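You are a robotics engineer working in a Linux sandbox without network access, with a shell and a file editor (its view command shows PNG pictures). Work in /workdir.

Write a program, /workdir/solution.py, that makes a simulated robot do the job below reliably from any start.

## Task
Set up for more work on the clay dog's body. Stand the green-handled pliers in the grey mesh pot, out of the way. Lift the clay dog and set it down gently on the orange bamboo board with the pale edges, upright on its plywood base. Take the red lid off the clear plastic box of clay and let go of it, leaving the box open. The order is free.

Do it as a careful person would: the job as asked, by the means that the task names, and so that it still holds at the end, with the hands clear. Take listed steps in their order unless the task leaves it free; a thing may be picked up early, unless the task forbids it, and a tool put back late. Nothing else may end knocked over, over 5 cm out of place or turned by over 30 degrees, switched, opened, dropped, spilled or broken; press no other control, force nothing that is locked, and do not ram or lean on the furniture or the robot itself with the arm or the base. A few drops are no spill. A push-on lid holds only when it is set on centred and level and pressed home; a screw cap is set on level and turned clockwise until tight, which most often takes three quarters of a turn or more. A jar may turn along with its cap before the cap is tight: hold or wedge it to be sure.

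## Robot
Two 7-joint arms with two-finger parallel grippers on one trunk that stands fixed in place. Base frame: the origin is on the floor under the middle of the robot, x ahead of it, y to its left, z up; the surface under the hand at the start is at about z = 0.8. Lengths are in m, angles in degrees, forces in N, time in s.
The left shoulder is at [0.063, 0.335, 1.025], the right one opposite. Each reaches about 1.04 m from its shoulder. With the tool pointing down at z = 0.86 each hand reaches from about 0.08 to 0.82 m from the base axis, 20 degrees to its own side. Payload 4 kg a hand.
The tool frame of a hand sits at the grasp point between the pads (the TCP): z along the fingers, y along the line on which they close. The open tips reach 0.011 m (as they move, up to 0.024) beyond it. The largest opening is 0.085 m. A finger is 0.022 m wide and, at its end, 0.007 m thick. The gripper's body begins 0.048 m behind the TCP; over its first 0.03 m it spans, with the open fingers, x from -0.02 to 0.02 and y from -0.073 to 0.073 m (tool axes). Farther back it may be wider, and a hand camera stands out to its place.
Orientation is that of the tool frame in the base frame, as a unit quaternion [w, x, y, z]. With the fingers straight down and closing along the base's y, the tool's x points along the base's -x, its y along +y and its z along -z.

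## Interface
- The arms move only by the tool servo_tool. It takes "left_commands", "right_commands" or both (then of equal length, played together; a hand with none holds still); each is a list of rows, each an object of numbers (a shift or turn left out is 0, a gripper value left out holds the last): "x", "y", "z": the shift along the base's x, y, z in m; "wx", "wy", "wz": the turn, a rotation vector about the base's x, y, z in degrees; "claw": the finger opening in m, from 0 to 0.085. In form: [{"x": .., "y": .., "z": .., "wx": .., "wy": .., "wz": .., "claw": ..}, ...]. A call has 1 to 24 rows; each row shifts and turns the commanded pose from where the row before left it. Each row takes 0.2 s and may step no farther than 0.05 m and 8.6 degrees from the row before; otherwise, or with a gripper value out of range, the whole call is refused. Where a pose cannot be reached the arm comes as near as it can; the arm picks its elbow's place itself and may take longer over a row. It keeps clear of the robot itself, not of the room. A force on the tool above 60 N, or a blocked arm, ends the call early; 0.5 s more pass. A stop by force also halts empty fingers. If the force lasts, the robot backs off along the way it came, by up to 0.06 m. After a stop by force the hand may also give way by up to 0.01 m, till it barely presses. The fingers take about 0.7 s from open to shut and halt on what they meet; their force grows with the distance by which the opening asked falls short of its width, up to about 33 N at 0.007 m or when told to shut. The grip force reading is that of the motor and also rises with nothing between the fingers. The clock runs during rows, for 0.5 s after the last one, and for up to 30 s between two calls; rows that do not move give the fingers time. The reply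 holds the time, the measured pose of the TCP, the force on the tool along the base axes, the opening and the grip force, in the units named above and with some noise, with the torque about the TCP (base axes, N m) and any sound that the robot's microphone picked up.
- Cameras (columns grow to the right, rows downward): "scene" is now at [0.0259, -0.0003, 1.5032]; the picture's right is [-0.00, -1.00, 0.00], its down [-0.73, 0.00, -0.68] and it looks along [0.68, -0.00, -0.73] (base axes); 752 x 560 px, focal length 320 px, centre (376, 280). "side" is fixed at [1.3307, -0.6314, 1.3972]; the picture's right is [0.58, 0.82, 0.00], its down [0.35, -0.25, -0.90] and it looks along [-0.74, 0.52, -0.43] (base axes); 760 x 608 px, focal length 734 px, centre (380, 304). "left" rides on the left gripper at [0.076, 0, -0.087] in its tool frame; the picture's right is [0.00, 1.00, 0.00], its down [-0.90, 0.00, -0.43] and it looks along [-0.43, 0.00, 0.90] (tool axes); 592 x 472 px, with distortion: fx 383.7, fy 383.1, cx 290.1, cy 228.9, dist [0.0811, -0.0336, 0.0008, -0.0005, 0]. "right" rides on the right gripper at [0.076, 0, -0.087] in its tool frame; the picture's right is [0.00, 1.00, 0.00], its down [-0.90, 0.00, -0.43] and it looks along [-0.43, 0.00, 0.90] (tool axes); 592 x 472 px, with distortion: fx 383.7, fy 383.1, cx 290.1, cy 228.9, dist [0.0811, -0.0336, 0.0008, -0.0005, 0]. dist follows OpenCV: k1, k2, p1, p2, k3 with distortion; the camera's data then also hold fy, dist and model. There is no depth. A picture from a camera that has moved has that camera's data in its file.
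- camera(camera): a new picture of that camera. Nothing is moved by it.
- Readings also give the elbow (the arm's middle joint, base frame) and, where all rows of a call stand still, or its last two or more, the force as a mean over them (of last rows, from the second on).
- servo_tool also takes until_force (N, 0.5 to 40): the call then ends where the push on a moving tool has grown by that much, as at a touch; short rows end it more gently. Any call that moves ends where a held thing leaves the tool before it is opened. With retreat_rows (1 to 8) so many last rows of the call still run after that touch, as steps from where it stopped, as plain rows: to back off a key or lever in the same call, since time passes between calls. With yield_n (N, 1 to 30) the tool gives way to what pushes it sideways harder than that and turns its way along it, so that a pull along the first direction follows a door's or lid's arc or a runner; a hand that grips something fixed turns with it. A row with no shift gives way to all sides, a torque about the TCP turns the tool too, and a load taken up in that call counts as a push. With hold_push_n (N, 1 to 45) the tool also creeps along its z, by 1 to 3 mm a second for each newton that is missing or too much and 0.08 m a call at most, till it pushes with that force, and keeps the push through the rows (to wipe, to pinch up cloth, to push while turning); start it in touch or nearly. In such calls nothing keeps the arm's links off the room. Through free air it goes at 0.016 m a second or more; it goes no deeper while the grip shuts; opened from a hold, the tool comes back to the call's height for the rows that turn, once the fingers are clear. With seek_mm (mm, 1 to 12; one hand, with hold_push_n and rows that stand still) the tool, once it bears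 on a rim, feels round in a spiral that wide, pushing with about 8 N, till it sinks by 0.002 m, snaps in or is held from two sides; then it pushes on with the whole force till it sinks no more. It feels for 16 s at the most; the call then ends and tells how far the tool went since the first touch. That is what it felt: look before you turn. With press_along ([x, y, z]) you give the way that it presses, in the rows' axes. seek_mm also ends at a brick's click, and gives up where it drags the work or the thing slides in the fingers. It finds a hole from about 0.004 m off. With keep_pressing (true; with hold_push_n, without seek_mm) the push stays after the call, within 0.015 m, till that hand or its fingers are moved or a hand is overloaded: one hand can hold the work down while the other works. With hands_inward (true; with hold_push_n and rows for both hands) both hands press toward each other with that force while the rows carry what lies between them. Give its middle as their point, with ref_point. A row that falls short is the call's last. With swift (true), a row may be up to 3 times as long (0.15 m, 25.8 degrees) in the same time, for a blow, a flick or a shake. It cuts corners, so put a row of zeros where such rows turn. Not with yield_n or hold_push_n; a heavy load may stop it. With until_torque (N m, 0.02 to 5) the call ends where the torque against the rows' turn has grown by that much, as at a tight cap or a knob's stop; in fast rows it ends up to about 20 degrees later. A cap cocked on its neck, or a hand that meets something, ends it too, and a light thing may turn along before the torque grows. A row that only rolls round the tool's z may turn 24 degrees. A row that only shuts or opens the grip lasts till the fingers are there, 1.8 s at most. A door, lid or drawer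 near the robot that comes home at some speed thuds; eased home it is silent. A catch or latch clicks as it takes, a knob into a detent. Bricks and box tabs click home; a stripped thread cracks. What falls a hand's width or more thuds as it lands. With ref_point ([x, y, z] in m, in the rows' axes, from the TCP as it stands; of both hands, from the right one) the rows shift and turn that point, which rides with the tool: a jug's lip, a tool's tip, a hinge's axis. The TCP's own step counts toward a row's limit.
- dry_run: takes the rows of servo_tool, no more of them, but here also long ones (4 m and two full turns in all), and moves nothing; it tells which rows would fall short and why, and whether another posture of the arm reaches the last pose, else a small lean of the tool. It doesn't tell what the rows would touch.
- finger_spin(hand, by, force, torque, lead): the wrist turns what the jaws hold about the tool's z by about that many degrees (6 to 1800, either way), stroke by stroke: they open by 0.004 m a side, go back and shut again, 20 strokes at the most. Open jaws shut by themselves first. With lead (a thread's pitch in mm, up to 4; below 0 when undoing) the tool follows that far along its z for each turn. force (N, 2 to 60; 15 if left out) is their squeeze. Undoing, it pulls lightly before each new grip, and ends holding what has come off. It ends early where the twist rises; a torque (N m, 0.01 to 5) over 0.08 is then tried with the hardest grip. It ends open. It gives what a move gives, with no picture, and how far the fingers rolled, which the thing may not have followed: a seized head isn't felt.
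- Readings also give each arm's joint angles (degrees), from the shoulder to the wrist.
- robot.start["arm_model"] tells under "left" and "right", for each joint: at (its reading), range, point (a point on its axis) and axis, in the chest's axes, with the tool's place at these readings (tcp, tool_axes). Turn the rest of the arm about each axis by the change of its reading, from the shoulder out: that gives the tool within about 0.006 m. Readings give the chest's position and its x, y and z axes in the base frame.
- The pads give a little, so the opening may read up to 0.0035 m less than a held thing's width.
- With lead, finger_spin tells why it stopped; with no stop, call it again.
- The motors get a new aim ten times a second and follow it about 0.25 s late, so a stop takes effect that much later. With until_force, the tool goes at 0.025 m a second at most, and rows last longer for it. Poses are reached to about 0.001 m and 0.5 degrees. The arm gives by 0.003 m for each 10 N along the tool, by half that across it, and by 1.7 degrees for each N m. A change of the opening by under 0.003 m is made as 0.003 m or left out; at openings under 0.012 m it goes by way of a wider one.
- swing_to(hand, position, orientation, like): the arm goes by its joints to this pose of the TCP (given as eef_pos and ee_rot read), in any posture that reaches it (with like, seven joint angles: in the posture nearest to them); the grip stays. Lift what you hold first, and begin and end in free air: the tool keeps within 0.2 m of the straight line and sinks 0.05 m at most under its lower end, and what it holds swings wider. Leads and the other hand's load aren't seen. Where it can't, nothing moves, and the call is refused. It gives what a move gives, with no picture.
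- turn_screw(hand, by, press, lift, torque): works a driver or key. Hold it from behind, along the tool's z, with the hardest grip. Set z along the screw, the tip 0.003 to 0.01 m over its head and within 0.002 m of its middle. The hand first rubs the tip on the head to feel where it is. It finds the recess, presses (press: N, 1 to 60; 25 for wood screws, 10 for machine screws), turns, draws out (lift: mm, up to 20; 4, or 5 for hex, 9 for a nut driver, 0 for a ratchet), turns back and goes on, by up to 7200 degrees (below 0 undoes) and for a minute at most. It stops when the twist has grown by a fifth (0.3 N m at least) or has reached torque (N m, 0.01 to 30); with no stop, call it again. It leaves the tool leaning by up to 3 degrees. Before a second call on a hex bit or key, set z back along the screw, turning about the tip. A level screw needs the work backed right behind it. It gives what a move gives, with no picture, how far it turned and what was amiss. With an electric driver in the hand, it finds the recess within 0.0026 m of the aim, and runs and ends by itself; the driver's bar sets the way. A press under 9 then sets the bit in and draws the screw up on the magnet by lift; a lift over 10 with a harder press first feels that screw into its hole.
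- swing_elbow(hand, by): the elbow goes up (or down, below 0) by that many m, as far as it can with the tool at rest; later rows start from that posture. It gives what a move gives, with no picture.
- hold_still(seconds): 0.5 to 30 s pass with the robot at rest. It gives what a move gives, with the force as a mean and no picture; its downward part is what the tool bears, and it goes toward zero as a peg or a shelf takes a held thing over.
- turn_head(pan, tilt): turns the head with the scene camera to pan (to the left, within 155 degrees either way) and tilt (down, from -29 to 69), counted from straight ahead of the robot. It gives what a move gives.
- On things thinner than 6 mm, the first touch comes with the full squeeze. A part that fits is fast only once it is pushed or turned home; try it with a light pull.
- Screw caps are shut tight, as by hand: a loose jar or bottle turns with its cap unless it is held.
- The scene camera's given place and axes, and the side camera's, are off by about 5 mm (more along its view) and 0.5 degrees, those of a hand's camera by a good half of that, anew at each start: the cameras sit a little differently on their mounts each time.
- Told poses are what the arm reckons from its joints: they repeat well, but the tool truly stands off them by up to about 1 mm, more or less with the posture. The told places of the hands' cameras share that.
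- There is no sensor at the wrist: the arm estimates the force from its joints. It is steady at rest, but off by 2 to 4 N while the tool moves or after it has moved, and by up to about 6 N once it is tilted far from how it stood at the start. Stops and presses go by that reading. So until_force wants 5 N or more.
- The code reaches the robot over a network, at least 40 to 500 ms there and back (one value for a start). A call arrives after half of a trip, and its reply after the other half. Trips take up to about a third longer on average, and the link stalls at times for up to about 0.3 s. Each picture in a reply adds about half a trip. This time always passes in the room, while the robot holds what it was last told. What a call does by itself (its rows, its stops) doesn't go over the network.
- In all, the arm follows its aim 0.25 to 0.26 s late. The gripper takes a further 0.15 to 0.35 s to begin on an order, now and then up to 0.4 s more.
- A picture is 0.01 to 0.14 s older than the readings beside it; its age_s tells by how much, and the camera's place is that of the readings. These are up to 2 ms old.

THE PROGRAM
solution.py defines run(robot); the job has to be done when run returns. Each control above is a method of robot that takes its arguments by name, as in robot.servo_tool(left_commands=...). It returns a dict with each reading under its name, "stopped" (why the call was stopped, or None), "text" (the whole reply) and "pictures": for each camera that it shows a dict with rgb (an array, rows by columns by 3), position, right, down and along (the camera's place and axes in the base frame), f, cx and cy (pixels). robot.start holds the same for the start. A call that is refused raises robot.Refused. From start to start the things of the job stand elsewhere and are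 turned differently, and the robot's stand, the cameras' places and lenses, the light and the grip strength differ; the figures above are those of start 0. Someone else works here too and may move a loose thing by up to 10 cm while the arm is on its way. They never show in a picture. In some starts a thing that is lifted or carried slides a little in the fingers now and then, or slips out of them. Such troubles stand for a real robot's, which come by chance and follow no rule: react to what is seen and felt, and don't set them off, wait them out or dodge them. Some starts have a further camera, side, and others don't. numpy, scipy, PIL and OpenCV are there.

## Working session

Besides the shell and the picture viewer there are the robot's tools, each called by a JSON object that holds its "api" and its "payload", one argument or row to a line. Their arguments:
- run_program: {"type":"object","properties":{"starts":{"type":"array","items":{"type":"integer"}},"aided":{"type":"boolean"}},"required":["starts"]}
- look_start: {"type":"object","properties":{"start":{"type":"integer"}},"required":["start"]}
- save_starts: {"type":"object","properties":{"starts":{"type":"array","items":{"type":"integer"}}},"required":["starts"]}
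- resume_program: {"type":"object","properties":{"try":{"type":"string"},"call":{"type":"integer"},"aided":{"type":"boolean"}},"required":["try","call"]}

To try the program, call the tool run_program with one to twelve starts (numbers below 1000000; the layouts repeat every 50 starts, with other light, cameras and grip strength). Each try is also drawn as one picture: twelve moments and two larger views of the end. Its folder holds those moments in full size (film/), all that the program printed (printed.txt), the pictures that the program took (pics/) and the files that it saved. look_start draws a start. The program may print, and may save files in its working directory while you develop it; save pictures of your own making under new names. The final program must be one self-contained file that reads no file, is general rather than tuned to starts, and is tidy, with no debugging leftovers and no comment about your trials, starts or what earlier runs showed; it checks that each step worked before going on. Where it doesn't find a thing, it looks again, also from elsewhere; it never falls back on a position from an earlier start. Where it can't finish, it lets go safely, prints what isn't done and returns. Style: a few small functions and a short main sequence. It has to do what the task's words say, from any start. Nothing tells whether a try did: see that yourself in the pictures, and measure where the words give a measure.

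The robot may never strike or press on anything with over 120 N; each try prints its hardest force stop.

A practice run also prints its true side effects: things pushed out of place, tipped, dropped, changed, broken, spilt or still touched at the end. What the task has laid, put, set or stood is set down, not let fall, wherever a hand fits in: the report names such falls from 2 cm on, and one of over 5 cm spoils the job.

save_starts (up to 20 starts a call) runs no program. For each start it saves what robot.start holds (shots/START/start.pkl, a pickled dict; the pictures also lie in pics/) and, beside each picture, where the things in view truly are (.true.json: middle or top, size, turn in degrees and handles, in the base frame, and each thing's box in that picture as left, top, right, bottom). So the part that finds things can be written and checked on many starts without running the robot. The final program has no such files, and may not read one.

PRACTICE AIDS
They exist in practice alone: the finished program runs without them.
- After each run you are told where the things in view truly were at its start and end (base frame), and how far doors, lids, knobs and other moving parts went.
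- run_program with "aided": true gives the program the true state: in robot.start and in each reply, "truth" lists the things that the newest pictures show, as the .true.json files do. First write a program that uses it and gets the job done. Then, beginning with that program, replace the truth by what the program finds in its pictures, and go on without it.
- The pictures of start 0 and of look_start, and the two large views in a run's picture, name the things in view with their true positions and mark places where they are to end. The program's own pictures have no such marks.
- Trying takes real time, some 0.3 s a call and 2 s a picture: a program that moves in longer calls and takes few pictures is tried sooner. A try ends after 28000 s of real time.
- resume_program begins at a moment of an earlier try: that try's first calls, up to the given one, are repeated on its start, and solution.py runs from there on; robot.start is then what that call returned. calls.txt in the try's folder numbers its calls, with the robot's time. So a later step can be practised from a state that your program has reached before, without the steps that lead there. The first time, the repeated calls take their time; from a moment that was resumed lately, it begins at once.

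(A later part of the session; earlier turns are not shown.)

```bash
cd /workdir && cat act.py
```

```text
# ---------------------------------------------------------------- the hands

class Unfinished(Exception):
    pass


FINGERS_DOWN = np.diag([1.0, -1.0, -1.0])
OPEN, TIP, WRIST, FOLD, STRETCH = 0.085, 0.024, 0.309, 0.28, 0.72
REST_JOINTS, FLIPPED_JOINTS = [0, -12, 15, 80, 0, 87, 8], [70, 50, -26, 113, -82, -93, 9]
ELBOW_OUT_JOINTS = [44, 18, -23, 109, -40, -36, -52]


def heading(azimuth):
    return turn('z', azimuth)[:, 0]


def azimuth_of(v):
    return np.degrees(np.arctan2(v[1], v[0]))


def leaning(azimuth, lean, roll=0):
    """Orientation of a hand whose camera stands out toward the azimuth and whose fingers lean that way."""
    return turn('ZXY', azimuth, roll, -lean) @ FINGERS_DOWN


def tilted(down):
    """Orientation of a hand, tilted the shortest way so that this direction in tool axes points down."""
    return FINGERS_DOWN @ Rotation.align_vectors([UP], [down])[0].as_matrix()


class Hand:
    def __init__(self, robot, side, readings):
        self.robot, self.side, self.readings = robot, side, readings
        self.sign = 1 if side == 'left' else -1
        self.shoulder = np.array([0.063, 0.335 * self.sign, 1.025])
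        self.shift, self.shift_score, self.gripped_at, self.unladen = np.zeros(3), 0, None, 0

    def call(self, control, **arguments):
        reply = getattr(self.robot, control)(**arguments)
        self.readings.update(reply)
        return reply

    @property
    def position(self):
        return np.array(self.readings[self.side + '_eef_pos'])

    @property
    def rotation(self):
        return Rotation.from_quat(np.roll(self.readings[self.side + '_ee_rot'], -1)).as_matrix()

    @property
    def width(self):
        return self.readings[self.side + '_gripper_width']

    @property
    def joints(self):
        return np.array(self.readings[self.side + '_joint angles'])

    @property
    def load(self):
        return -self.readings[self.side + '_ft_force'][2]

    @property
    def holds(self):
        return self.gripped_at is not None and self.width > 0.007

    def bearing(self, position):
        return azimuth_of(position[:2] - self.shoulder[:2])

    def wrist(self, position, rotation):
        return position - rotation[:, 2] * WRIST - self.shoulder

    def reaches(self, position, rotation):
        return np.linalg.norm(self.wrist(position, rotation)) < STRETCH

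    def in_reach(self, position, rotation, limits=(FOLD, STRETCH)):
        """The position, shifted toward or away from the shoulder as far as the arm's reach asks."""
        wrist = self.wrist(position, rotation)
        radius, bounds = np.hypot(*wrist[:2]), np.sqrt(np.maximum(np.square(limits) - wrist[2] ** 2, 0))
        return position + wrist * [1, 1, 0] * (np.clip(radius, *bounds) / radius - 1)

    def rows(self, position, rotation, count):
        """Steps to a pose, as straight as the reach allows, turning the way round that the wrist allows."""
        start, ends = self.position, (self.rotation, rotation)
        spins = [azimuth_of((r @ tilted(-r[2]).T)[:, 0]) for r in ends]
        spin = wrap(spins[1] - spins[0])
        wound = spin - self.sign * self.joints[6] - wrap(self.bearing(position) - self.bearing(start))
        if abs(spin) > 45 and abs(wound) > 180:
            spin -= 360 * np.sign(wound)
        spans = [FOLD, STRETCH] + [np.linalg.norm(self.wrist(*pose)) for pose in zip((start, position), ends)]
        parts = np.linspace(0, 1, count + 1)
        turns = [turn('z', spins[0] + spin * t) @ tilted(-ends[0][2] * (1 - t) - ends[1][2] * t) for t in parts]
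        places = [self.in_reach(start + (position - start) * t, r, (min(spans), max(spans))) for t, r in zip(parts, turns)]
        return np.c_[np.diff(places, axis=0),
                     [Rotation.from_matrix(b @ a.T).as_rotvec(degrees=True) for a, b in zip(turns, turns[1:])]]

    def move(self, position, rotation=None, step=0.04, claw=None, touch=None):
        """Go to a pose, or until a touch of this force. Tells whether it got there."""
        rotation = self.rotation if rotation is None else rotation
        sizes = np.linalg.norm(self.rows(position, rotation, 40).reshape(-1, 2, 3), axis=2)
        count = int(40 * (sizes / [step, min(7, step * 300)]).max()) + 1
        rows = [dict(zip(('x', 'y', 'z', 'wx', 'wy', 'wz'), row), **({} if claw is None else {'claw': claw}))
                for row in self.rows(position, rotation, count).tolist()]
        guard = {'until_force': touch} if touch else {}
        stopped = any(self.call('servo_tool', **{self.side + '_commands': rows[i:i + 24]}, **guard)['stopped']
                      for i in range(0, count, 24))
        return not stopped and np.linalg.norm(position - self.position) < 0.015

    def nudge(self, shift, **options):
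        return self.move(self.position + shift, **options)

    def rise(self, height):
        if height > self.position[2]:
            self.move(self.in_reach(np.r_[self.position[:2], height], self.rotation))

    def lower(self, height):
        """Go down until the fingers or their load rest on something, to this height at the lowest."""
        for _ in range(4):
            before = self.position[2]
            if self.nudge(UP * (height - before), step=0.004, touch=5.5) or before - self.position[2] < 0.003:
                break

    def swing(self, position, rotation, joints):
        if self.position[2] < 1.07:
            raise Unfinished('the %s hand cannot get clear' % self.side)
        try:
            self.call('swing_to', hand=self.side, position=position.tolist(), like=joints,
                      orientation=np.roll(Rotation.from_matrix(rotation).as_quat(), 1).tolist())
        except self.robot.Refused:
            self.move(position, rotation)

    def grip(self, thinnest, thickest):
        """Shut the fingers. Tells whether what lies between them is as thick as expected."""
        self.gripped_at, self.unladen = (self.position, self.rotation), self.load
        self.call('servo_tool', **{self.side + '_commands': [{'claw': 0}]})
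        return thinnest < self.width < thickest

    def let_go(self, opening, back):
        """Open the fingers and draw them back along their length."""
        self.gripped_at = None
        self.call('servo_tool', **{self.side + '_commands': [{'claw': opening}]})
        self.nudge(-self.rotation[:, 2] * back, step=0.015)

    def put_back(self):
        """Set what the hand still holds down where it was taken."""
        if self.holds:
            position, rotation = self.gripped_at
            self.move(np.r_[position[:2], max(position[2], self.position[2])], rotation, step=0.02)
            self.lower(position[2] - 0.005)
            self.let_go(min(self.width + 0.012, OPEN), 0.048)

    def look(self):
        """A picture of the hand's camera; its place is corrected from the clearest sight of the fingertips so far."""
        self.call('hold_still', seconds=0.5)
        picture = dict(self.call('camera', camera=self.side)['pictures'][self.side])
        picture['position'] = np.array(picture['position'], float)
        if self.width > OPEN - 0.001 and self.shift_score < 0.42:
            shift, score = camera_shift(picture, self.position, self.rotation)
            if score > max(self.shift_score, 0.3):
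                self.shift, self.shift_score = shift, score
        picture['position'] += self.rotation @ self.shift
        return picture

    def aim(self, target, distance, azimuth=None, lean=30):
        """Point the camera at a target from above, leaning as far as the arm's reach asks."""
        for lean in range(lean, 80, 5):
            rotation = leaning(self.bearing(target) if azimuth is None else azimuth, lean)
            position = target - rotation @ ([0.076, 0, -0.087] + np.array([-0.43, 0, 0.9]) * distance)
            if self.reaches(position, rotation):
                break
        self.rise(min(position[2], 1.1) - 0.002)
        self.move(position, rotation, claw=OPEN)

    def park(self):
        """Go up and aside, into the arm's resting posture."""
        position, rotation = np.array([0.37, 0.47 * self.sign, 1.27]), leaning(15 * self.sign, 25)
        flipped = self.joints[5] < 20
        self.rise(1.22 if flipped else 1.12)
        if not flipped and self.position[2] < 1.1:
            self.move(np.r_[self.position[:2], 1.12], leaning(azimuth_of(self.rotation[:, 0]), 0))
        if not flipped and np.linalg.norm(position - self.position) > 0.01:
            self.move(position, rotation, claw=OPEN)
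        if np.abs(self.joints - REST_JOINTS).max() > 35:
            self.swing(position, rotation, REST_JOINTS)


# ---------------------------------------------------------------- finding things

VIEWPOINTS = np.array([(0.5, 0.3), (0.8, 0.15), (0.5, 0.0), (0.5, -0.3), (0.65, 0.45), (0.7, -0.2), (0.55, -0.55)])
LEFT_SIDE, FAR_SIDE, MIDDLE, RIGHT_SIDE = VIEWPOINTS[:4]


def sure(found, least):
    pose, score = found
    return pose if score > least else None


def pot_in(picture, near, reach):
    return sure(locate(cue_of(picture, grey), POT, near, reach, [BENCH], [0]), 0.33)


def see_pot(hand, near, reach):
    return pot_in(hand.look(), near, reach)


def see_board(hand, near, reach):
    return sure(locate(cue_of(hand.look(), pale), BOARD, near, reach, [BOARD_TOP], range(-90, 90, 2)), 0.3)


def see_lid(hand, near, reach, model=LID, heights=(LID_ON, LID_OFF)):
    return sure(locate(cue_of(hand.look(), red), model, near, reach, heights, range(-90, 90, 6)), 0.45)


def resting(cue, model, near, reach, board, height=0):
    """Locate a thing that rests on the bench, on the board or, beside the board, on the turntable."""
    fits = [locate(cue, model, near, reach, [level + height]) for level in (BENCH, TURNTABLE, BOARD_TOP)]
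    return max(((pose, score - 0.3 * (within(board, pose[:3]) != (pose[2] >= BOARD_TOP))) for pose, score in fits),
               key=lambda fit: fit[1])


def see_pliers(board, hand, near, reach):
    """The pose of lying pliers, with the angle by which they are open as a fifth number."""
    cue, best = cue_of(hand.look(), green_or_black), (None, 0)
    for opening in range(0, WIDE_OPEN + 1, 4):
        model = np.c_[hinged(PLIERS, 1, opening), PLIERS[:, 3]]
        pose, score = resting(cue, model, near, reach, board, 0.0055)
        best = (np.r_[pose, opening], score) if score > best[1] else best
        if score > 0.7:
            break
    return sure(best, 0.45)


def see_dog(board, hand, near, reach):
    first = hand.look()
    clear = first['position'][2] - 1.03
    hand.nudge(hand.rotation[:, 1] * clear * 0.1)
    return sure(resting(solid_of(first, hand.look(), clear * 0.6), DOG, near, reach, board), 0.5)


def find(hand, see, name, near, height=BENCH, distance=0.38):
    """A thing's pose from a close look, searching from one viewpoint after another."""
    for spot in [near[:2], *sorted(VIEWPOINTS, key=lambda v: abs(np.linalg.norm(v - near[:2]) - 0.2))[:4]]:
        hand.aim(np.r_[spot, height], distance + 0.12)
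        pose = see(hand, spot, 0.35)
        if pose is not None:
            hand.aim(np.r_[pose[:2], max(height, pose[2])], distance)
            pose = see(hand, pose, 0.12)
        if pose is not None:
            return pose
    raise Unfinished('the %s cannot be seen' % name)


def same(pose, other, distance, angle=10):
    return other is not None and np.linalg.norm(pose[:2] - other[:2]) < distance and abs(wrap(pose[3] - other[3])) < angle


def within(board, points):
    """Which of the points lie over the board."""
    return (np.abs((points - board[:3]) @ turn('z', board[3]))[..., :2] < [0.175, 0.1175]).all(-1)


# ---------------------------------------------------------------- the pliers

NOSE, WIDE_OPEN = np.array([0.067, 0, 0]), 32


def handle_spot(side):
    return np.array([-0.083, side * 0.022, 0])


def handle_of(pliers, side):
    """The spot to pinch on one handle of lying pliers, and the heading of that half."""
    yaw = pliers[3] + pliers[4] * (side < 0)
    return place(np.r_[pliers[:3], yaw], [handle_spot(side)])[0], yaw


def pliers_grasp(pliers, side, lean, roll):
    """The hand's pose with the lowest part of its pads round the handle."""
    spot, yaw = handle_of(pliers, side)
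    rotation = leaning(yaw + 180, lean, roll)
    return spot - rotation @ [-0.011 * np.sin(np.radians(lean)), 0, TIP / 2], rotation


def plan_pliers(hand, pliers, board):
    """The handle and the least lean of the hand that reach it, if any. The hand may roll far only past the board's edge."""
    options = []
    for side, lean, roll in product((-1, 1), range(-32, 1, 4), range(-26, 27, 2)):
        position, rotation = pliers_grasp(pliers, side, lean, roll)
        low_finger = position + rotation @ [0, np.copysign(0.004, -rotation[2, 1]), TIP / 2]
        free = pliers[2] > BOARD_TOP and not within(board, low_finger + np.outer([-0.013, 0.013], rotation[:, 0])).any()
        wound = abs(wrap(azimuth_of(rotation[:, 0]) - hand.bearing(position)))
        if abs(roll) <= (26 if free else 10) and wound < 163 and hand.reaches(position + UP * 0.03, rotation):
            options.append((abs(roll) * (0.5 if free else 2) - lean - 10 * free, (side, lean, roll)))
    return min(options)[1] if options else None


def sweep_pliers(hand, pliers):
    """Push the far handle round into reach with shut fingers, briskly, so that the turntable does not follow."""
    side = np.copysign(1, heading(pliers[3] + 90) @ heading(hand.bearing(pliers)))
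    spot, yaw = handle_of(pliers, side)
    outward = heading(yaw + 90) * side
    for lean in range(30, 66, 5):
        rotation = leaning(hand.bearing(spot), lean)
        start = spot + heading(yaw) * 0.01 + outward * 0.027 - UP * 0.003 - rotation @ [-0.011, 0, TIP]
        if hand.reaches(start + UP * 0.04, rotation):
            break
    if hand.move(start + UP * 0.04, rotation, claw=0) and hand.move(start, step=0.005, touch=5):
        hand.nudge(-outward * 0.075, step=0.03)


def take_pliers(hand, pliers, board):
    """Pick the pliers up by one handle. Gives its side, and the pinched spot and the pliers' axes in the tool frame."""
    plan = plan_pliers(hand, pliers, board)
    if plan is None:
        sweep_pliers(hand, pliers)
        return None
    position, rotation = pliers_grasp(pliers, *plan)
    hand.move(hand.in_reach(position + UP * 0.15, rotation), rotation)
    hand.move(position - rotation[:, 2] * 0.06, rotation, claw=0.021)
    for gap, tolerance in ((0.03, 0.015), (0, 0.008), (None, 0.008)):
        seen = see_pliers(board, hand, pliers, 0.03)
        if not same(pliers, seen, tolerance):
            break
        if gap is not None:
            pliers = seen
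            position, rotation = pliers_grasp(pliers, *plan)
            if not hand.move(position - rotation[:, 2] * gap, rotation, step=0.01 if gap else 0.003, touch=5):
                hand.nudge(-rotation[:, 2] * 0.0007)
        elif hand.grip(0.007, 0.017):
            spot, yaw = handle_of(pliers, plan[0])
            pinch = (spot - hand.position) @ rotation * [1, 0, 1]
            hand.nudge(UP * 0.025, step=0.01)
            if hand.holds:
                return plan[0], pinch, rotation.T @ turn('z', yaw)
    hand.let_go(0.024, 0.04)
    return None


def fit_pliers(pictures, side, anchor, position, rotation, spread):
    """Where the pliers' pivot is and how they are turned, near a guess for an anchor point on them.

    A second picture is one of the holding hand, which sees their shaded side."""
    views = [(cue_of(picture, colour), axes(picture)[0]) for picture, colour in zip(pictures, (green, shaded_green))]

    def posed(changes):
        turns = rotation @ Rotation.from_rotvec(changes[..., 3:6], degrees=True).as_matrix()
        return position + changes[..., :3] @ rotation.T - turns @ anchor, turns

    def score(changes):
        places, turns = posed(changes)
        points = hinged(HANDLES, side, np.clip(changes[:, 6] + WIDE_OPEN / 2, 0, WIDE_OPEN))
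        points = places[:, None] + points @ turns.transpose(0, 2, 1)
        fit = sum(weight * cue(points + across * offset).mean(1) for cue, across in views
                  for offset, weight in ((-0.009, -0.4), (-0.002, 0.5), (0.002, 0.5), (0.009, -0.4)))
        return fit / len(views) - 0.015 * ((changes[:, :6] / spread) ** 2).sum(1)
    scatter = np.r_[spread, WIDE_OPEN / 2]
    change, quality = climb(score, np.random.default_rng(0).normal(size=(20000, 7)) * scatter, scatter / 4)
    return *posed(change), quality


def stands_in(pot, picture):
    spread = [0.004, 0.02, 0.02, 90, 25, 25]
    pivot, rotation, quality = fit_pliers([picture], 1, NOSE, pot[:3] + UP * 0.006, turn('y', 90), spread)
    return quality > 0.5 and np.linalg.norm(pivot + rotation @ NOSE - pot[:3]) < 0.05 and rotation[2, 0] < -0.7


def fetch_pliers(hand, held, pot):
    """Bring the level pliers near the robot and point them to its left, where the wrist can tip them down."""
    hand.rise(1.0)
    near, bearing = hand.shoulder + heading(hand.bearing(pot)) * 0.38 - UP * 0.025, hand.bearing(pot)
    for rotation in hand.rotation, turn('z', bearing + 105 - azimuth_of(hand.rotation @ held[:, 0])) @ hand.rotation:
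        hand.move(hand.in_reach(near, rotation), rotation, step=0.03)


def hang_pliers(hand, side, held, pivot, target, step):
    """Bring the pivot to the target, nose down, so that the jaws clear the pot's rim whether they are shut or open."""
    rotation = tilted(held @ heading(side * WIDE_OPEN / 2))
    rotation = turn('z', hand.bearing(target) - 75 - azimuth_of(rotation[:, 2])) @ rotation
    hand.move(target - rotation @ pivot, rotation, step=step)


def insert_pliers(hand, watcher, side, pinch, held, pot):
    """Lower the pliers into the pot in stages, while both hands watch; a miss starts them again from the top."""
    heights, stage, spot = BENCH + np.array([0.225, 0.195, 0.172, 0.135]), 0, handle_spot(side)
    pivot = pinch - held @ spot
    fetch_pliers(hand, held, pot)
    for _ in range(16):
        hang_pliers(hand, side, held, pivot, np.r_[pot[:2], heights[stage]], 0.01 if stage else 0.03)
        if not hand.holds:
            return pot
        if stage == 0:
            watcher.aim(pot[:3] + UP * 0.18, 0.4, azimuth=70, lean=65)
        pictures = watcher.look(), hand.look()
        seen = pot_in(pictures[0], pot, 0.15)
        at, rotation, quality = fit_pliers(pictures, side, spot, hand.position + hand.rotation @ pinch,
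                                           hand.rotation @ held, [0.008, 0.002, 0.003, 6, 10, 6])
        if quality > 0.4:
            pivot, held = (at - hand.position) @ hand.rotation, hand.rotation.T @ rotation
        at, nose = hand.position + [pivot, pivot + held @ NOSE] @ hand.rotation.T
        aligned = seen is not None and np.hypot(*(at - seen[:3])[:2]) < 0.014 and np.hypot(*(nose - seen[:3])[:2]) < 0.031
        pot, stage, above = pot if seen is None else seen, stage + 1 if aligned else 0, hand.position[2] - at[2]
        if stage == len(heights):
            hand.lower(BENCH + 0.055 + above)
            if hand.position[2] < BENCH + 0.088 + above:
                hand.nudge(UP * 0.001)
                return pot
            stage = 0
        if stage == 0:
            hand.rise(heights[0] + above - 0.005)
    raise Unfinished('the pliers do not go into the pot')


def stow_pliers(left, right):
    pot, board, pliers = find(left, see_pot, 'pot', LEFT_SIDE), FAR_SIDE, FAR_SIDE
    for _ in range(12):
        board = find(left, see_board, 'board', board, BOARD_TOP)
        pliers = find(left, partial(see_pliers, board), 'pliers', pliers)
        taken = take_pliers(left, pliers, board)
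        if taken:
            pot = insert_pliers(left, right, *taken, pot)
            left.let_go(0.024, 0.07)
            left.rise(1.15)
            picture = right.look()
            seen = pot_in(picture, pot, 0.1)
            if seen is not None and stands_in(seen, picture):
                return
            right.park()
            left.park()
            pliers = (pliers[:2] + pot[:2]) / 2
    raise Unfinished('the pliers do not stay in the fingers')


# ---------------------------------------------------------------- the dog

PLINTH = [(x, y, 0) for x in (-0.108, 0.108) for y in (-0.05, 0.028)]
LIFT, WAIST, FACING = 0.028, 0.152, 205


def still_there(hand, dog, part):
    """Whether a stereo look from where the hand is shows this part of the dog in its place."""
    step = hand.rotation @ [0.007, 0, 0.0034]
    hand.nudge(-step, step=0.004)
    first = hand.look()
    hand.nudge(step, step=0.004)
    poses = dog + np.outer([-0.006, 0, 0.006], np.r_[heading(dog[3] + 90), 0])
    return max(solid_of(first, hand.look(), 0.05)(place(poses, part)) @ part[:, 3]) > 0.6


def take_by_chest(hand, dog):
    """Come down round the dog's chest, with the camera toward its tail wherever the wrist turns that far."""
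    toward_tail = abs(wrap(dog[3] - hand.bearing(dog))) > 35
    position = place(dog, [(0.012, -0.02, 0.16)])[0]
    hand.move(position + UP * 0.13, leaning(dog[3] + 180, 0) if toward_tail else leaning(dog[3], 25))
    if not hand.move(position, step=0.02, touch=5) and hand.position[2] > position[2] + 0.006:
        return False
    return still_there(hand, dog, CHEST - [0.06 * toward_tail, 0, 0, 0]) and hand.grip(0.046, 0.06)


def take_by_flank(hand, dog):
    """Take the dog from its right side, by back and belly. With the elbow out, the shoulder bears it far away."""
    position, rotation = place(dog, [(0, -0.017, WAIST)])[0], leaning(dog[3] + 90, 82) @ turn('z', -90)
    beside = position - rotation[:, 2] * 0.07
    hand.swing(beside + UP * 0.24, rotation, ELBOW_OUT_JOINTS)
    hand.move(beside, rotation, step=0.03)
    return (still_there(hand, dog, FLANK) and hand.move(position, rotation, step=0.005, touch=6)
            and still_there(hand, dog, FLANK) and hand.grip(0.054, 0.078))


def carry_dog(hand, dog, route):
    """Carry the held dog low along the route, for as long as the hand bears it, and set it down.

    Gives the hand's load with the dog on it."""
    (position, rotation), least = hand.gripped_at, hand.unladen + 4
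    for pose in [dog, *route]:
        spin = turn('z', pose[3] - dog[3])
        go = partial(hand.move, pose[:3] + spin @ (position - dog[:3]) + UP * LIFT, spin @ rotation,
                     step=0.005 if pose is dog else 0.022)
        arrived = go()
        if 'held thing' in (hand.readings['stopped'] or '') and hand.load > least:
            arrived = go(step=0.012)
        if not arrived or hand.load < least:
            break
    load = max(hand.load, least + 4)
    if hand.holds:
        hand.lower(position[2] - dog[2] + BENCH - 0.015)
    return load


def free_flank(hand, load):
    """Open the fingers and sink them clear of the belly; further, if the dog's load follows them as they draw back."""
    position = hand.position
    level = max([BENCH] + [level for level in (TURNTABLE, BOARD_TOP) if level + WAIST < position[2] + 0.005])
    hand.let_go(OPEN, 0)
    for sink in (0.001, 0.004, 0.007):
        hand.move(np.r_[position[:2], level + WAIST - sink], step=0.004, touch=15)
        hand.nudge(-hand.rotation[:, 2] * 0.03, step=0.01)
        if hand.load < load - 4:
            return


def stage_dog(hand, dog, stage):
    if take_by_chest(hand, dog):
        carry_dog(hand, dog, [np.r_[stage[:2], dog[2:]], np.r_[stage[:2], dog[2], stage[3]], stage])


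def board_dog(hand, dog, board):
    goal = np.r_[place(board, [(-0.026, -0.005, 0)])[0], board[3] + FACING]
    if take_by_flank(hand, dog):
        free_flank(hand, carry_dog(hand, dog, [np.r_[dog[:2], BOARD_TOP, dog[3]], goal]))


def move_dog(left, right):
    """The right hand stands the dog near the turntable, head to the robot; from there the left reaches the board."""
    board = find(left, see_board, 'board', FAR_SIDE, BOARD_TOP)
    left.park()
    stage = np.array([board[0] - 0.388, -0.27, BENCH, board[3] + FACING])
    hand, near = right, np.r_[RIGHT_SIDE, BENCH + 0.17]
    for _ in range(12):
        dog = find(hand, partial(see_dog, board), 'dog', near, near[2], 0.3)
        if dog[2] > BENCH and hand is left:
            seen = see_board(left, board, 0.005)
            board = find(left, see_board, 'board', board, BOARD_TOP) if seen is None else seen
        if dog[2] == BOARD_TOP and within(board, place(dog, PLINTH)).all():
            return
        if hand is (left if dog[2] > BENCH or same(stage, dog, 0.08, 20) else right):
            board_dog(left, dog, board) if hand is left else stage_dog(right, dog, stage)
            near, arrived = hand.position, hand is right and hand.holds
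            hand.let_go(OPEN, 0.11)
            if hand is left:
                hand.park()
            if not arrived:
                continue
        else:
            near = dog[:3] + UP * 0.17
        hand.park()
        hand = right if hand is left else left
    raise Unfinished('the dog does not stay in the fingers')


# ---------------------------------------------------------------- the lid

BEFORE_THE_BOX = np.array([0.38, -0.15, 1.2]), leaning(20, 40)


@contextmanager
def box_held(hand, box):
    """Hold the box by its near end, under the lid, and leave it again by the same way. Tells whether it is held."""
    rotation, trail = leaning(box[3], 70), []

    def spot(back, above):
        trail.append(place(np.r_[box[:2], BENCH, box[3]], [(-back, 0, 0.0185 + above)])[0])
        return trail[-1]
    hand.move(*BEFORE_THE_BOX)
    hand.swing(spot(0.071, 0.27), rotation, FLIPPED_JOINTS)
    try:
        seen = see_lid(hand, box, 0.1, LID, [LID_ON]) if hand.move(spot(0.101, 0.08), rotation) else None
        in_place, box = same(box, seen, 0.02), seen
        yield (in_place and hand.move(spot(0.101, 0.02), touch=6)
               and same(box, see_lid(hand, box, 0.1, LID_END_ON, [LID_ON]), 0.02)
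               and hand.move(spot(0.076, 0.002), touch=6) and hand.move(spot(0.056, 0), touch=6) and hand.grip(0.07, 0.083))
    finally:
        hand.let_go(OPEN, 0)
        for position in trail[::-1]:
            hand.move(position, rotation, step=0.01 if position[2] < LID_ON else 0.04)
        hand.swing(*BEFORE_THE_BOX, REST_JOINTS)


def pinch_lid(hand, lid):
    """Pinch the raised rim of the lid's right side."""
    rim, rotation = place(np.r_[lid[:2], LID_ON, lid[3]], [(-0.035, -0.043, TIP)])[0], leaning(lid[3], -10)
    hand.move(rim + [0.03, 0, 0.14], rotation, claw=0.03)
    hand.move(rim + UP * 0.025, rotation)
    hand.lower(LID_OFF + TIP - 0.02)
    hand.nudge(UP * 0.0008)
    return hand.grip(0.008, 0.017)


def remove_lid(hand, holder, box):
    """Pull the lid off the held box and lay it to the right of it. Tells whether it lies clear of the box."""
    lid, width = box, holder.width
    for _ in range(5):
        lid = find(hand, see_lid, 'lid', lid)
        if np.linalg.norm((lid - box)[:2]) > 0.09:
            return True
        if pinch_lid(hand, lid):
            hand.move(np.r_[hand.position[:2], LID_ON + TIP + 0.032], step=0.002)
            if holder.width < width - 0.003:
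                hand.put_back()
                return False
            if hand.holds:
                hand.nudge(place(box, [(0.015, -0.13, 0)])[0] * [1, 1, 0] - lid[:3] * [1, 1, 0], step=0.03)
            if hand.holds:
                hand.lower(LID_OFF + TIP - 0.02)
        hand.let_go(0.03, 0.025)
        hand.move(np.r_[hand.position[:2], LID_ON + 0.08], leaning(lid[3], 15))
    return False


def open_box(left, right):
    box = MIDDLE
    for _ in range(4):
        box = find(left, see_lid, 'box', box)
        left.park()
        with box_held(right, box) as held:
            done = held and remove_lid(left, right, box)
            left.park()
        right.park()
        if done:
            return
    raise Unfinished('the lid does not come off')


# ---------------------------------------------------------------- the job

def clear(hands):
    for hand in hands:
        hand.put_back()
        hand.park()


def run(robot):
    readings = dict(robot.start)
    hands = Hand(robot, 'left', readings), Hand(robot, 'right', readings)
    to_do = {stow_pliers: 'pliers in the pot', move_dog: 'dog on the board', open_box: 'lid off the box'}
    try:
        for step in list(to_do):
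            clear(hands)
            step(*hands)
            del to_do[step]
    except (Unfinished, robot.Refused) as reason:
        print('Not done: %s (%s)' % (', '.join(to_do.values()), reason))
    with suppress(Unfinished, robot.Refused):
        clear(hands)
```

```bash
cd /workdir && python3 - <<'E'
from PIL import Image,ImageDraw
rows={49:['044_left','058_right','068_left','075_left','088_left'],
44:['109_right','119_right','126_right','132_right','145_right'],
47:['113_right','122_right','134_left','149_right','168_right'],
48:['209_left','216_right','229_left','232_left','242_right']}
o=Image.new('RGB',(5*380,4*303))
for r,(s,ns) in enumerate(rows.items()):
    for c,n in enumerate(ns):
        m=Image.open(f'runs/035_start{s}/pics/{n}.png').convert('RGB').resize((380,303),Image.LANCZOS)
        ImageDraw.Draw(m).text((4,4),f'{s} {n}',fill=(0,255,255)); o.paste(m,(c*380,r*303))
o.save('v2.png')
E
sed -n 36,52p runs/035_start49/calls.txt; echo; sed -n 104,116p runs/035_start44/calls.txt; echo; sed -n 105,124p runs/035_start47/calls.txt; echo; sed -n 184,206p runs/035_start48/calls.txt
```

```text
36 57.5 s servo_tool
37 58.7 s servo_tool
38 60.1 s servo_tool
39 64.4 s servo_tool
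40 69.2 s servo_tool
41 73.3 s servo_tool
42 74.7 s servo_tool
43 76.3 s servo_tool
44 77.4 s servo_tool
45 78.5 s hold_still
46 78.7 s camera
47 82.6 s servo_tool
48 86.9 s swing_to
49 90.2 s servo_tool
50 91.3 s hold_still
51 91.4 s camera
52 93.0 s servo_tool

104 169.0 s servo_tool
105 170.1 s hold_still
106 170.2 s camera
107 172.7 s servo_tool
108 173.8 s hold_still
109 173.8 s camera
110 174.7 s servo_tool
111 175.8 s hold_still
112 175.8 s camera
113 180.4 s servo_tool
114 186.3 s servo_tool
115 187.3 s servo_tool
116 188.3 s hold_still

105 173.4 s servo_tool
106 174.2 s servo_tool
107 177.7 s servo_tool
108 182.5 s servo_tool
109 183.6 s hold_still
110 183.8 s camera
111 184.9 s servo_tool
112 186.0 s hold_still
113 186.1 s camera
114 188.6 s servo_tool
115 189.8 s hold_still
116 189.9 s camera
117 191.6 s servo_tool
118 192.7 s hold_still
119 192.8 s camera
120 199.7 s servo_tool
121 202.1 s servo_tool
122 203.3 s hold_still
123 203.4 s camera
124 205.1 s servo_tool

184 371.9 s servo_tool
185 374.0 s servo_tool
186 376.0 s servo_tool
187 383.9 s swing_to
188 386.6 s servo_tool
189 390.1 s servo_tool
190 391.6 s hold_still
191 392.0 s camera
192 393.8 s servo_tool
193 395.2 s hold_still
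194 395.6 s camera
195 399.6 s servo_tool
196 403.1 s servo_tool
197 410.4 s swing_to
198 412.4 s servo_tool
199 413.8 s hold_still
200 414.3 s camera
201 418.0 s servo_tool
202 419.4 s hold_still
203 419.9 s camera
204 423.2 s servo_tool
205 424.9 s servo_tool
206 427.0 s servo_tool
```

View /workdir/v2.png

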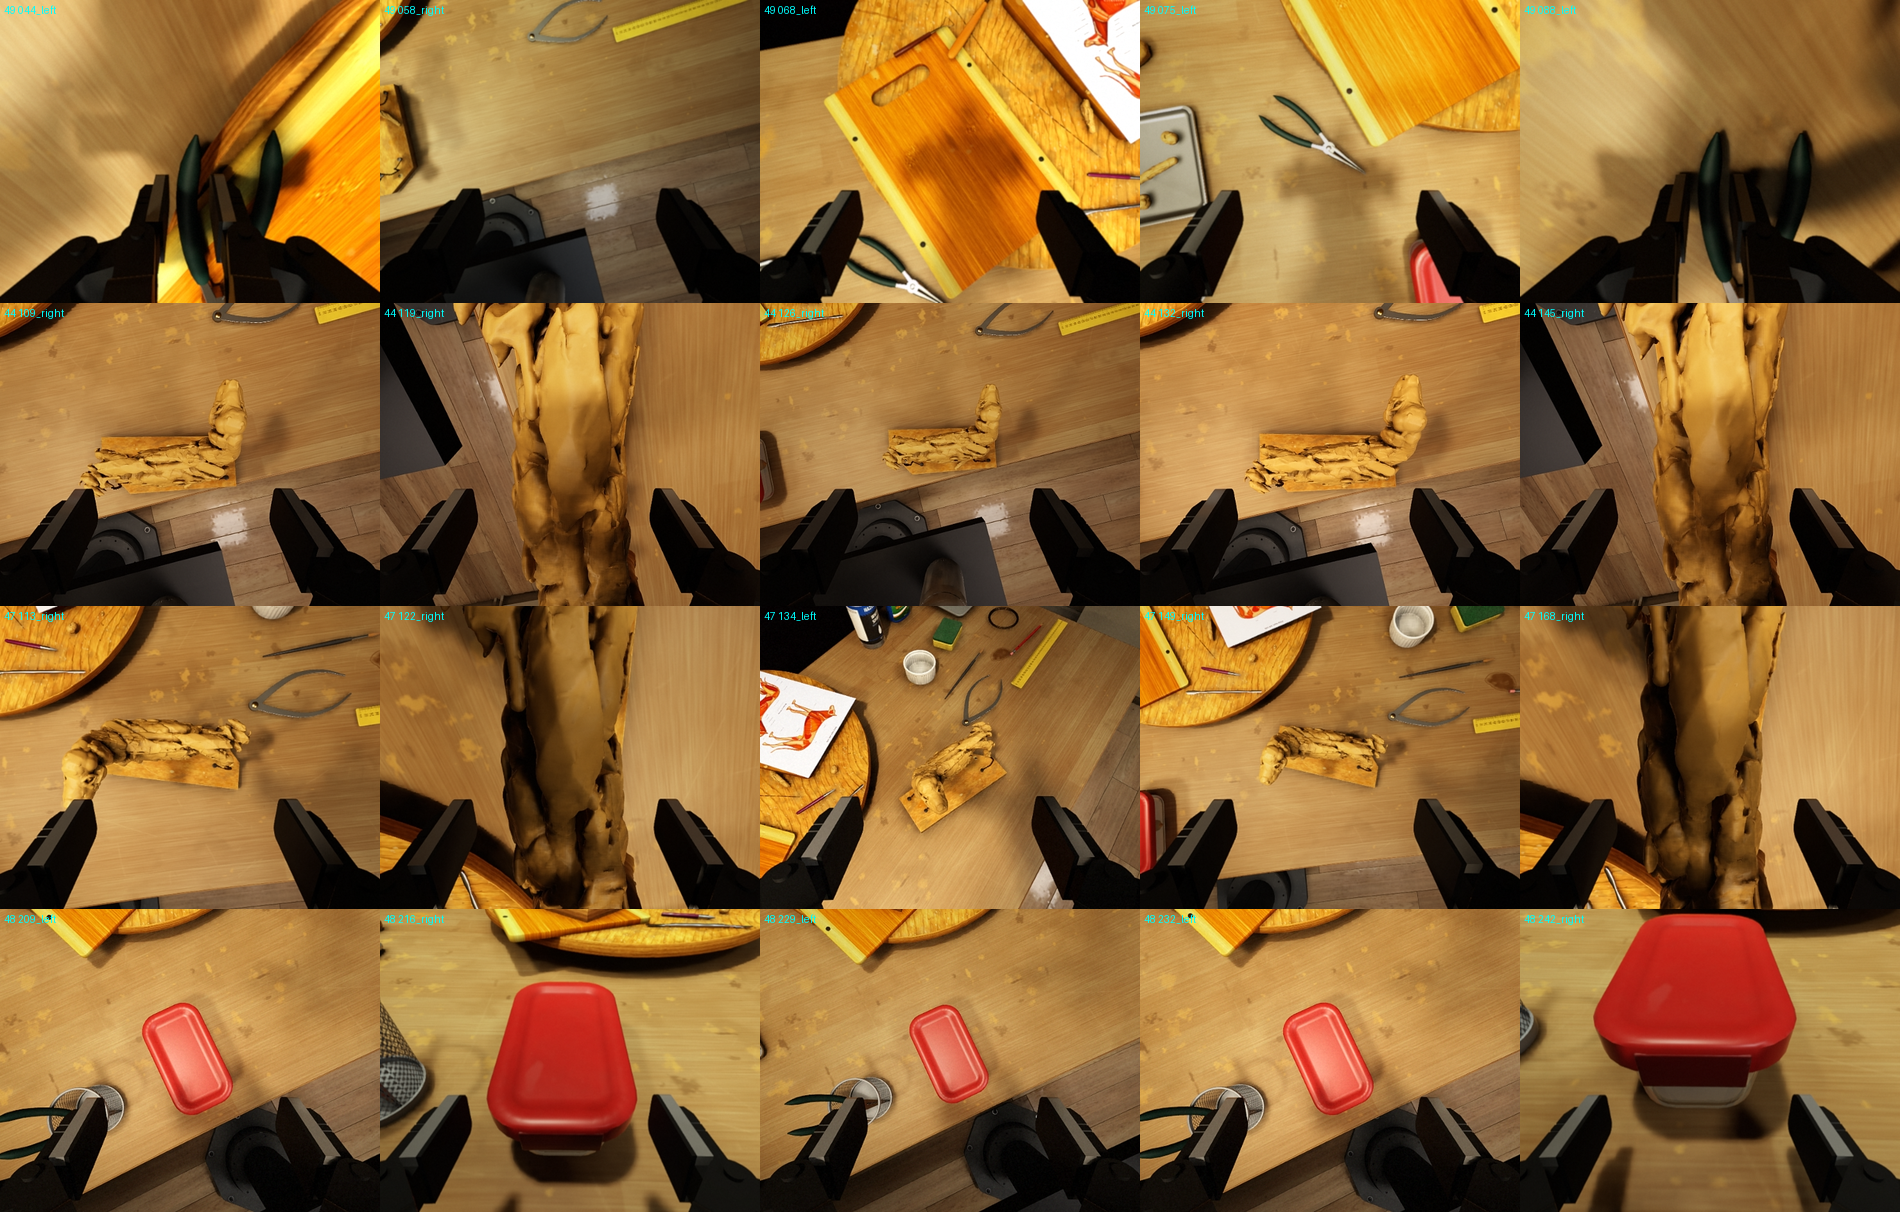

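View /workdir/runs/035_start49/film.png

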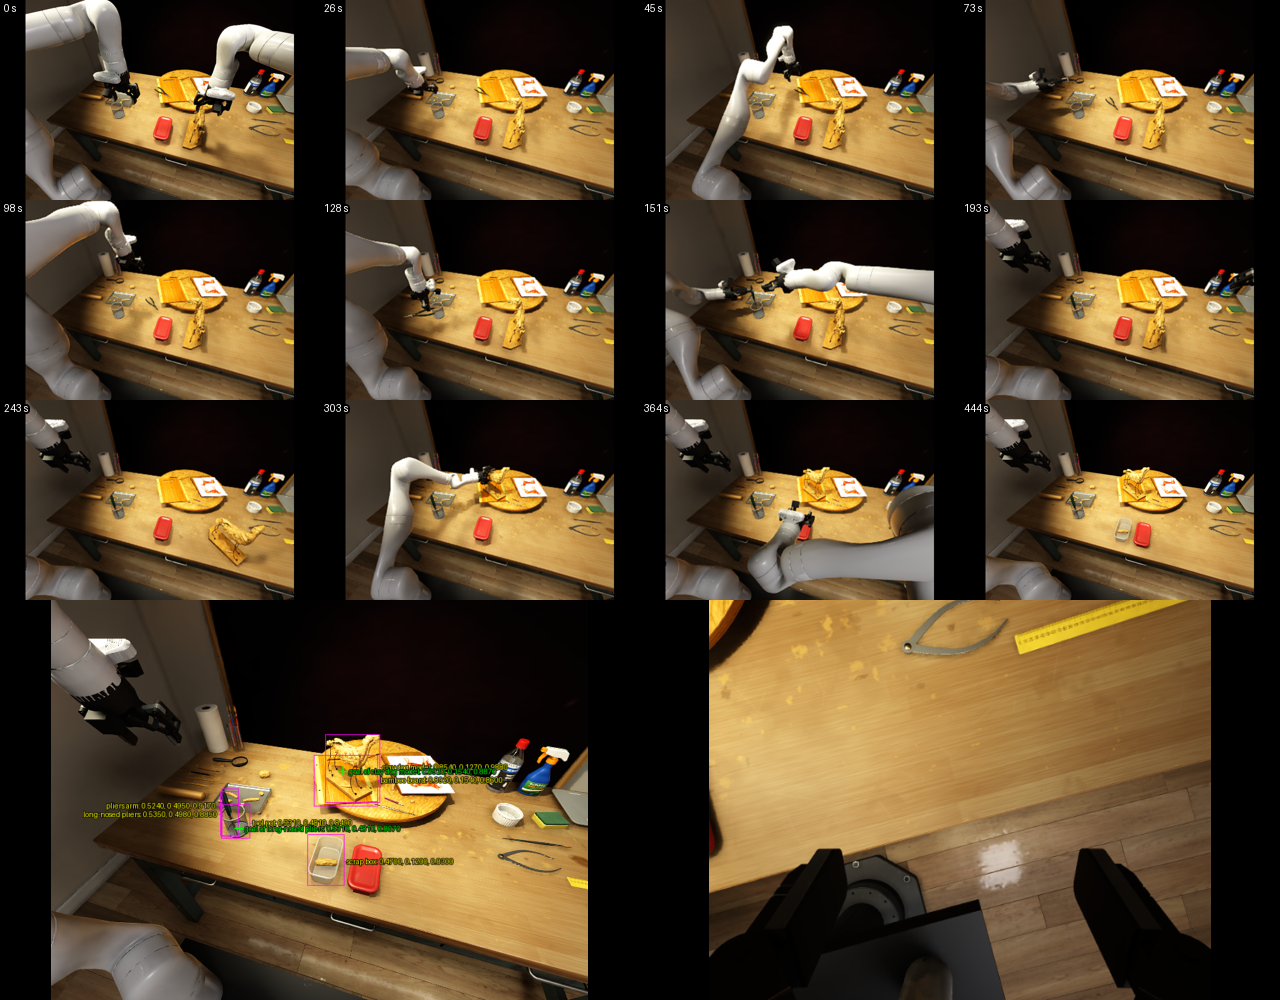

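```bash
cd /workdir && cmp solution.py runs/035_start49/solution.py && echo "same as tried" && wc -l solution.py && grep -nE "open\(|np\.load|pickle|json|imread|imwrite|\.save\(|truth|dbg|print\(|sleep" solution.py; grep -nE "^(import|from) " solution.py; grep -n "#" solution.py; python3 -m py_compile solution.py && echo compiles
```

```text
same as tried
871 solution.py
869:        print('Not done: %s (%s)' % (', '.join(to_do.values()), reason))
5:from contextlib import contextmanager, suppress
6:from functools import partial
7:from itertools import product
9:import cv2
10:import numpy as np
11:from scipy.spatial.transform import Rotation
18:# ---------------------------------------------------------------- geometry
39:# ---------------------------------------------------------------- shapes
113:# ---------------------------------------------------------------- seeing
239:# ---------------------------------------------------------------- the hands
425:# ---------------------------------------------------------------- finding things
500:# ---------------------------------------------------------------- the pliers
671:# ---------------------------------------------------------------- the dog
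778:# ---------------------------------------------------------------- the lid
851:# ---------------------------------------------------------------- the job
compiles
```

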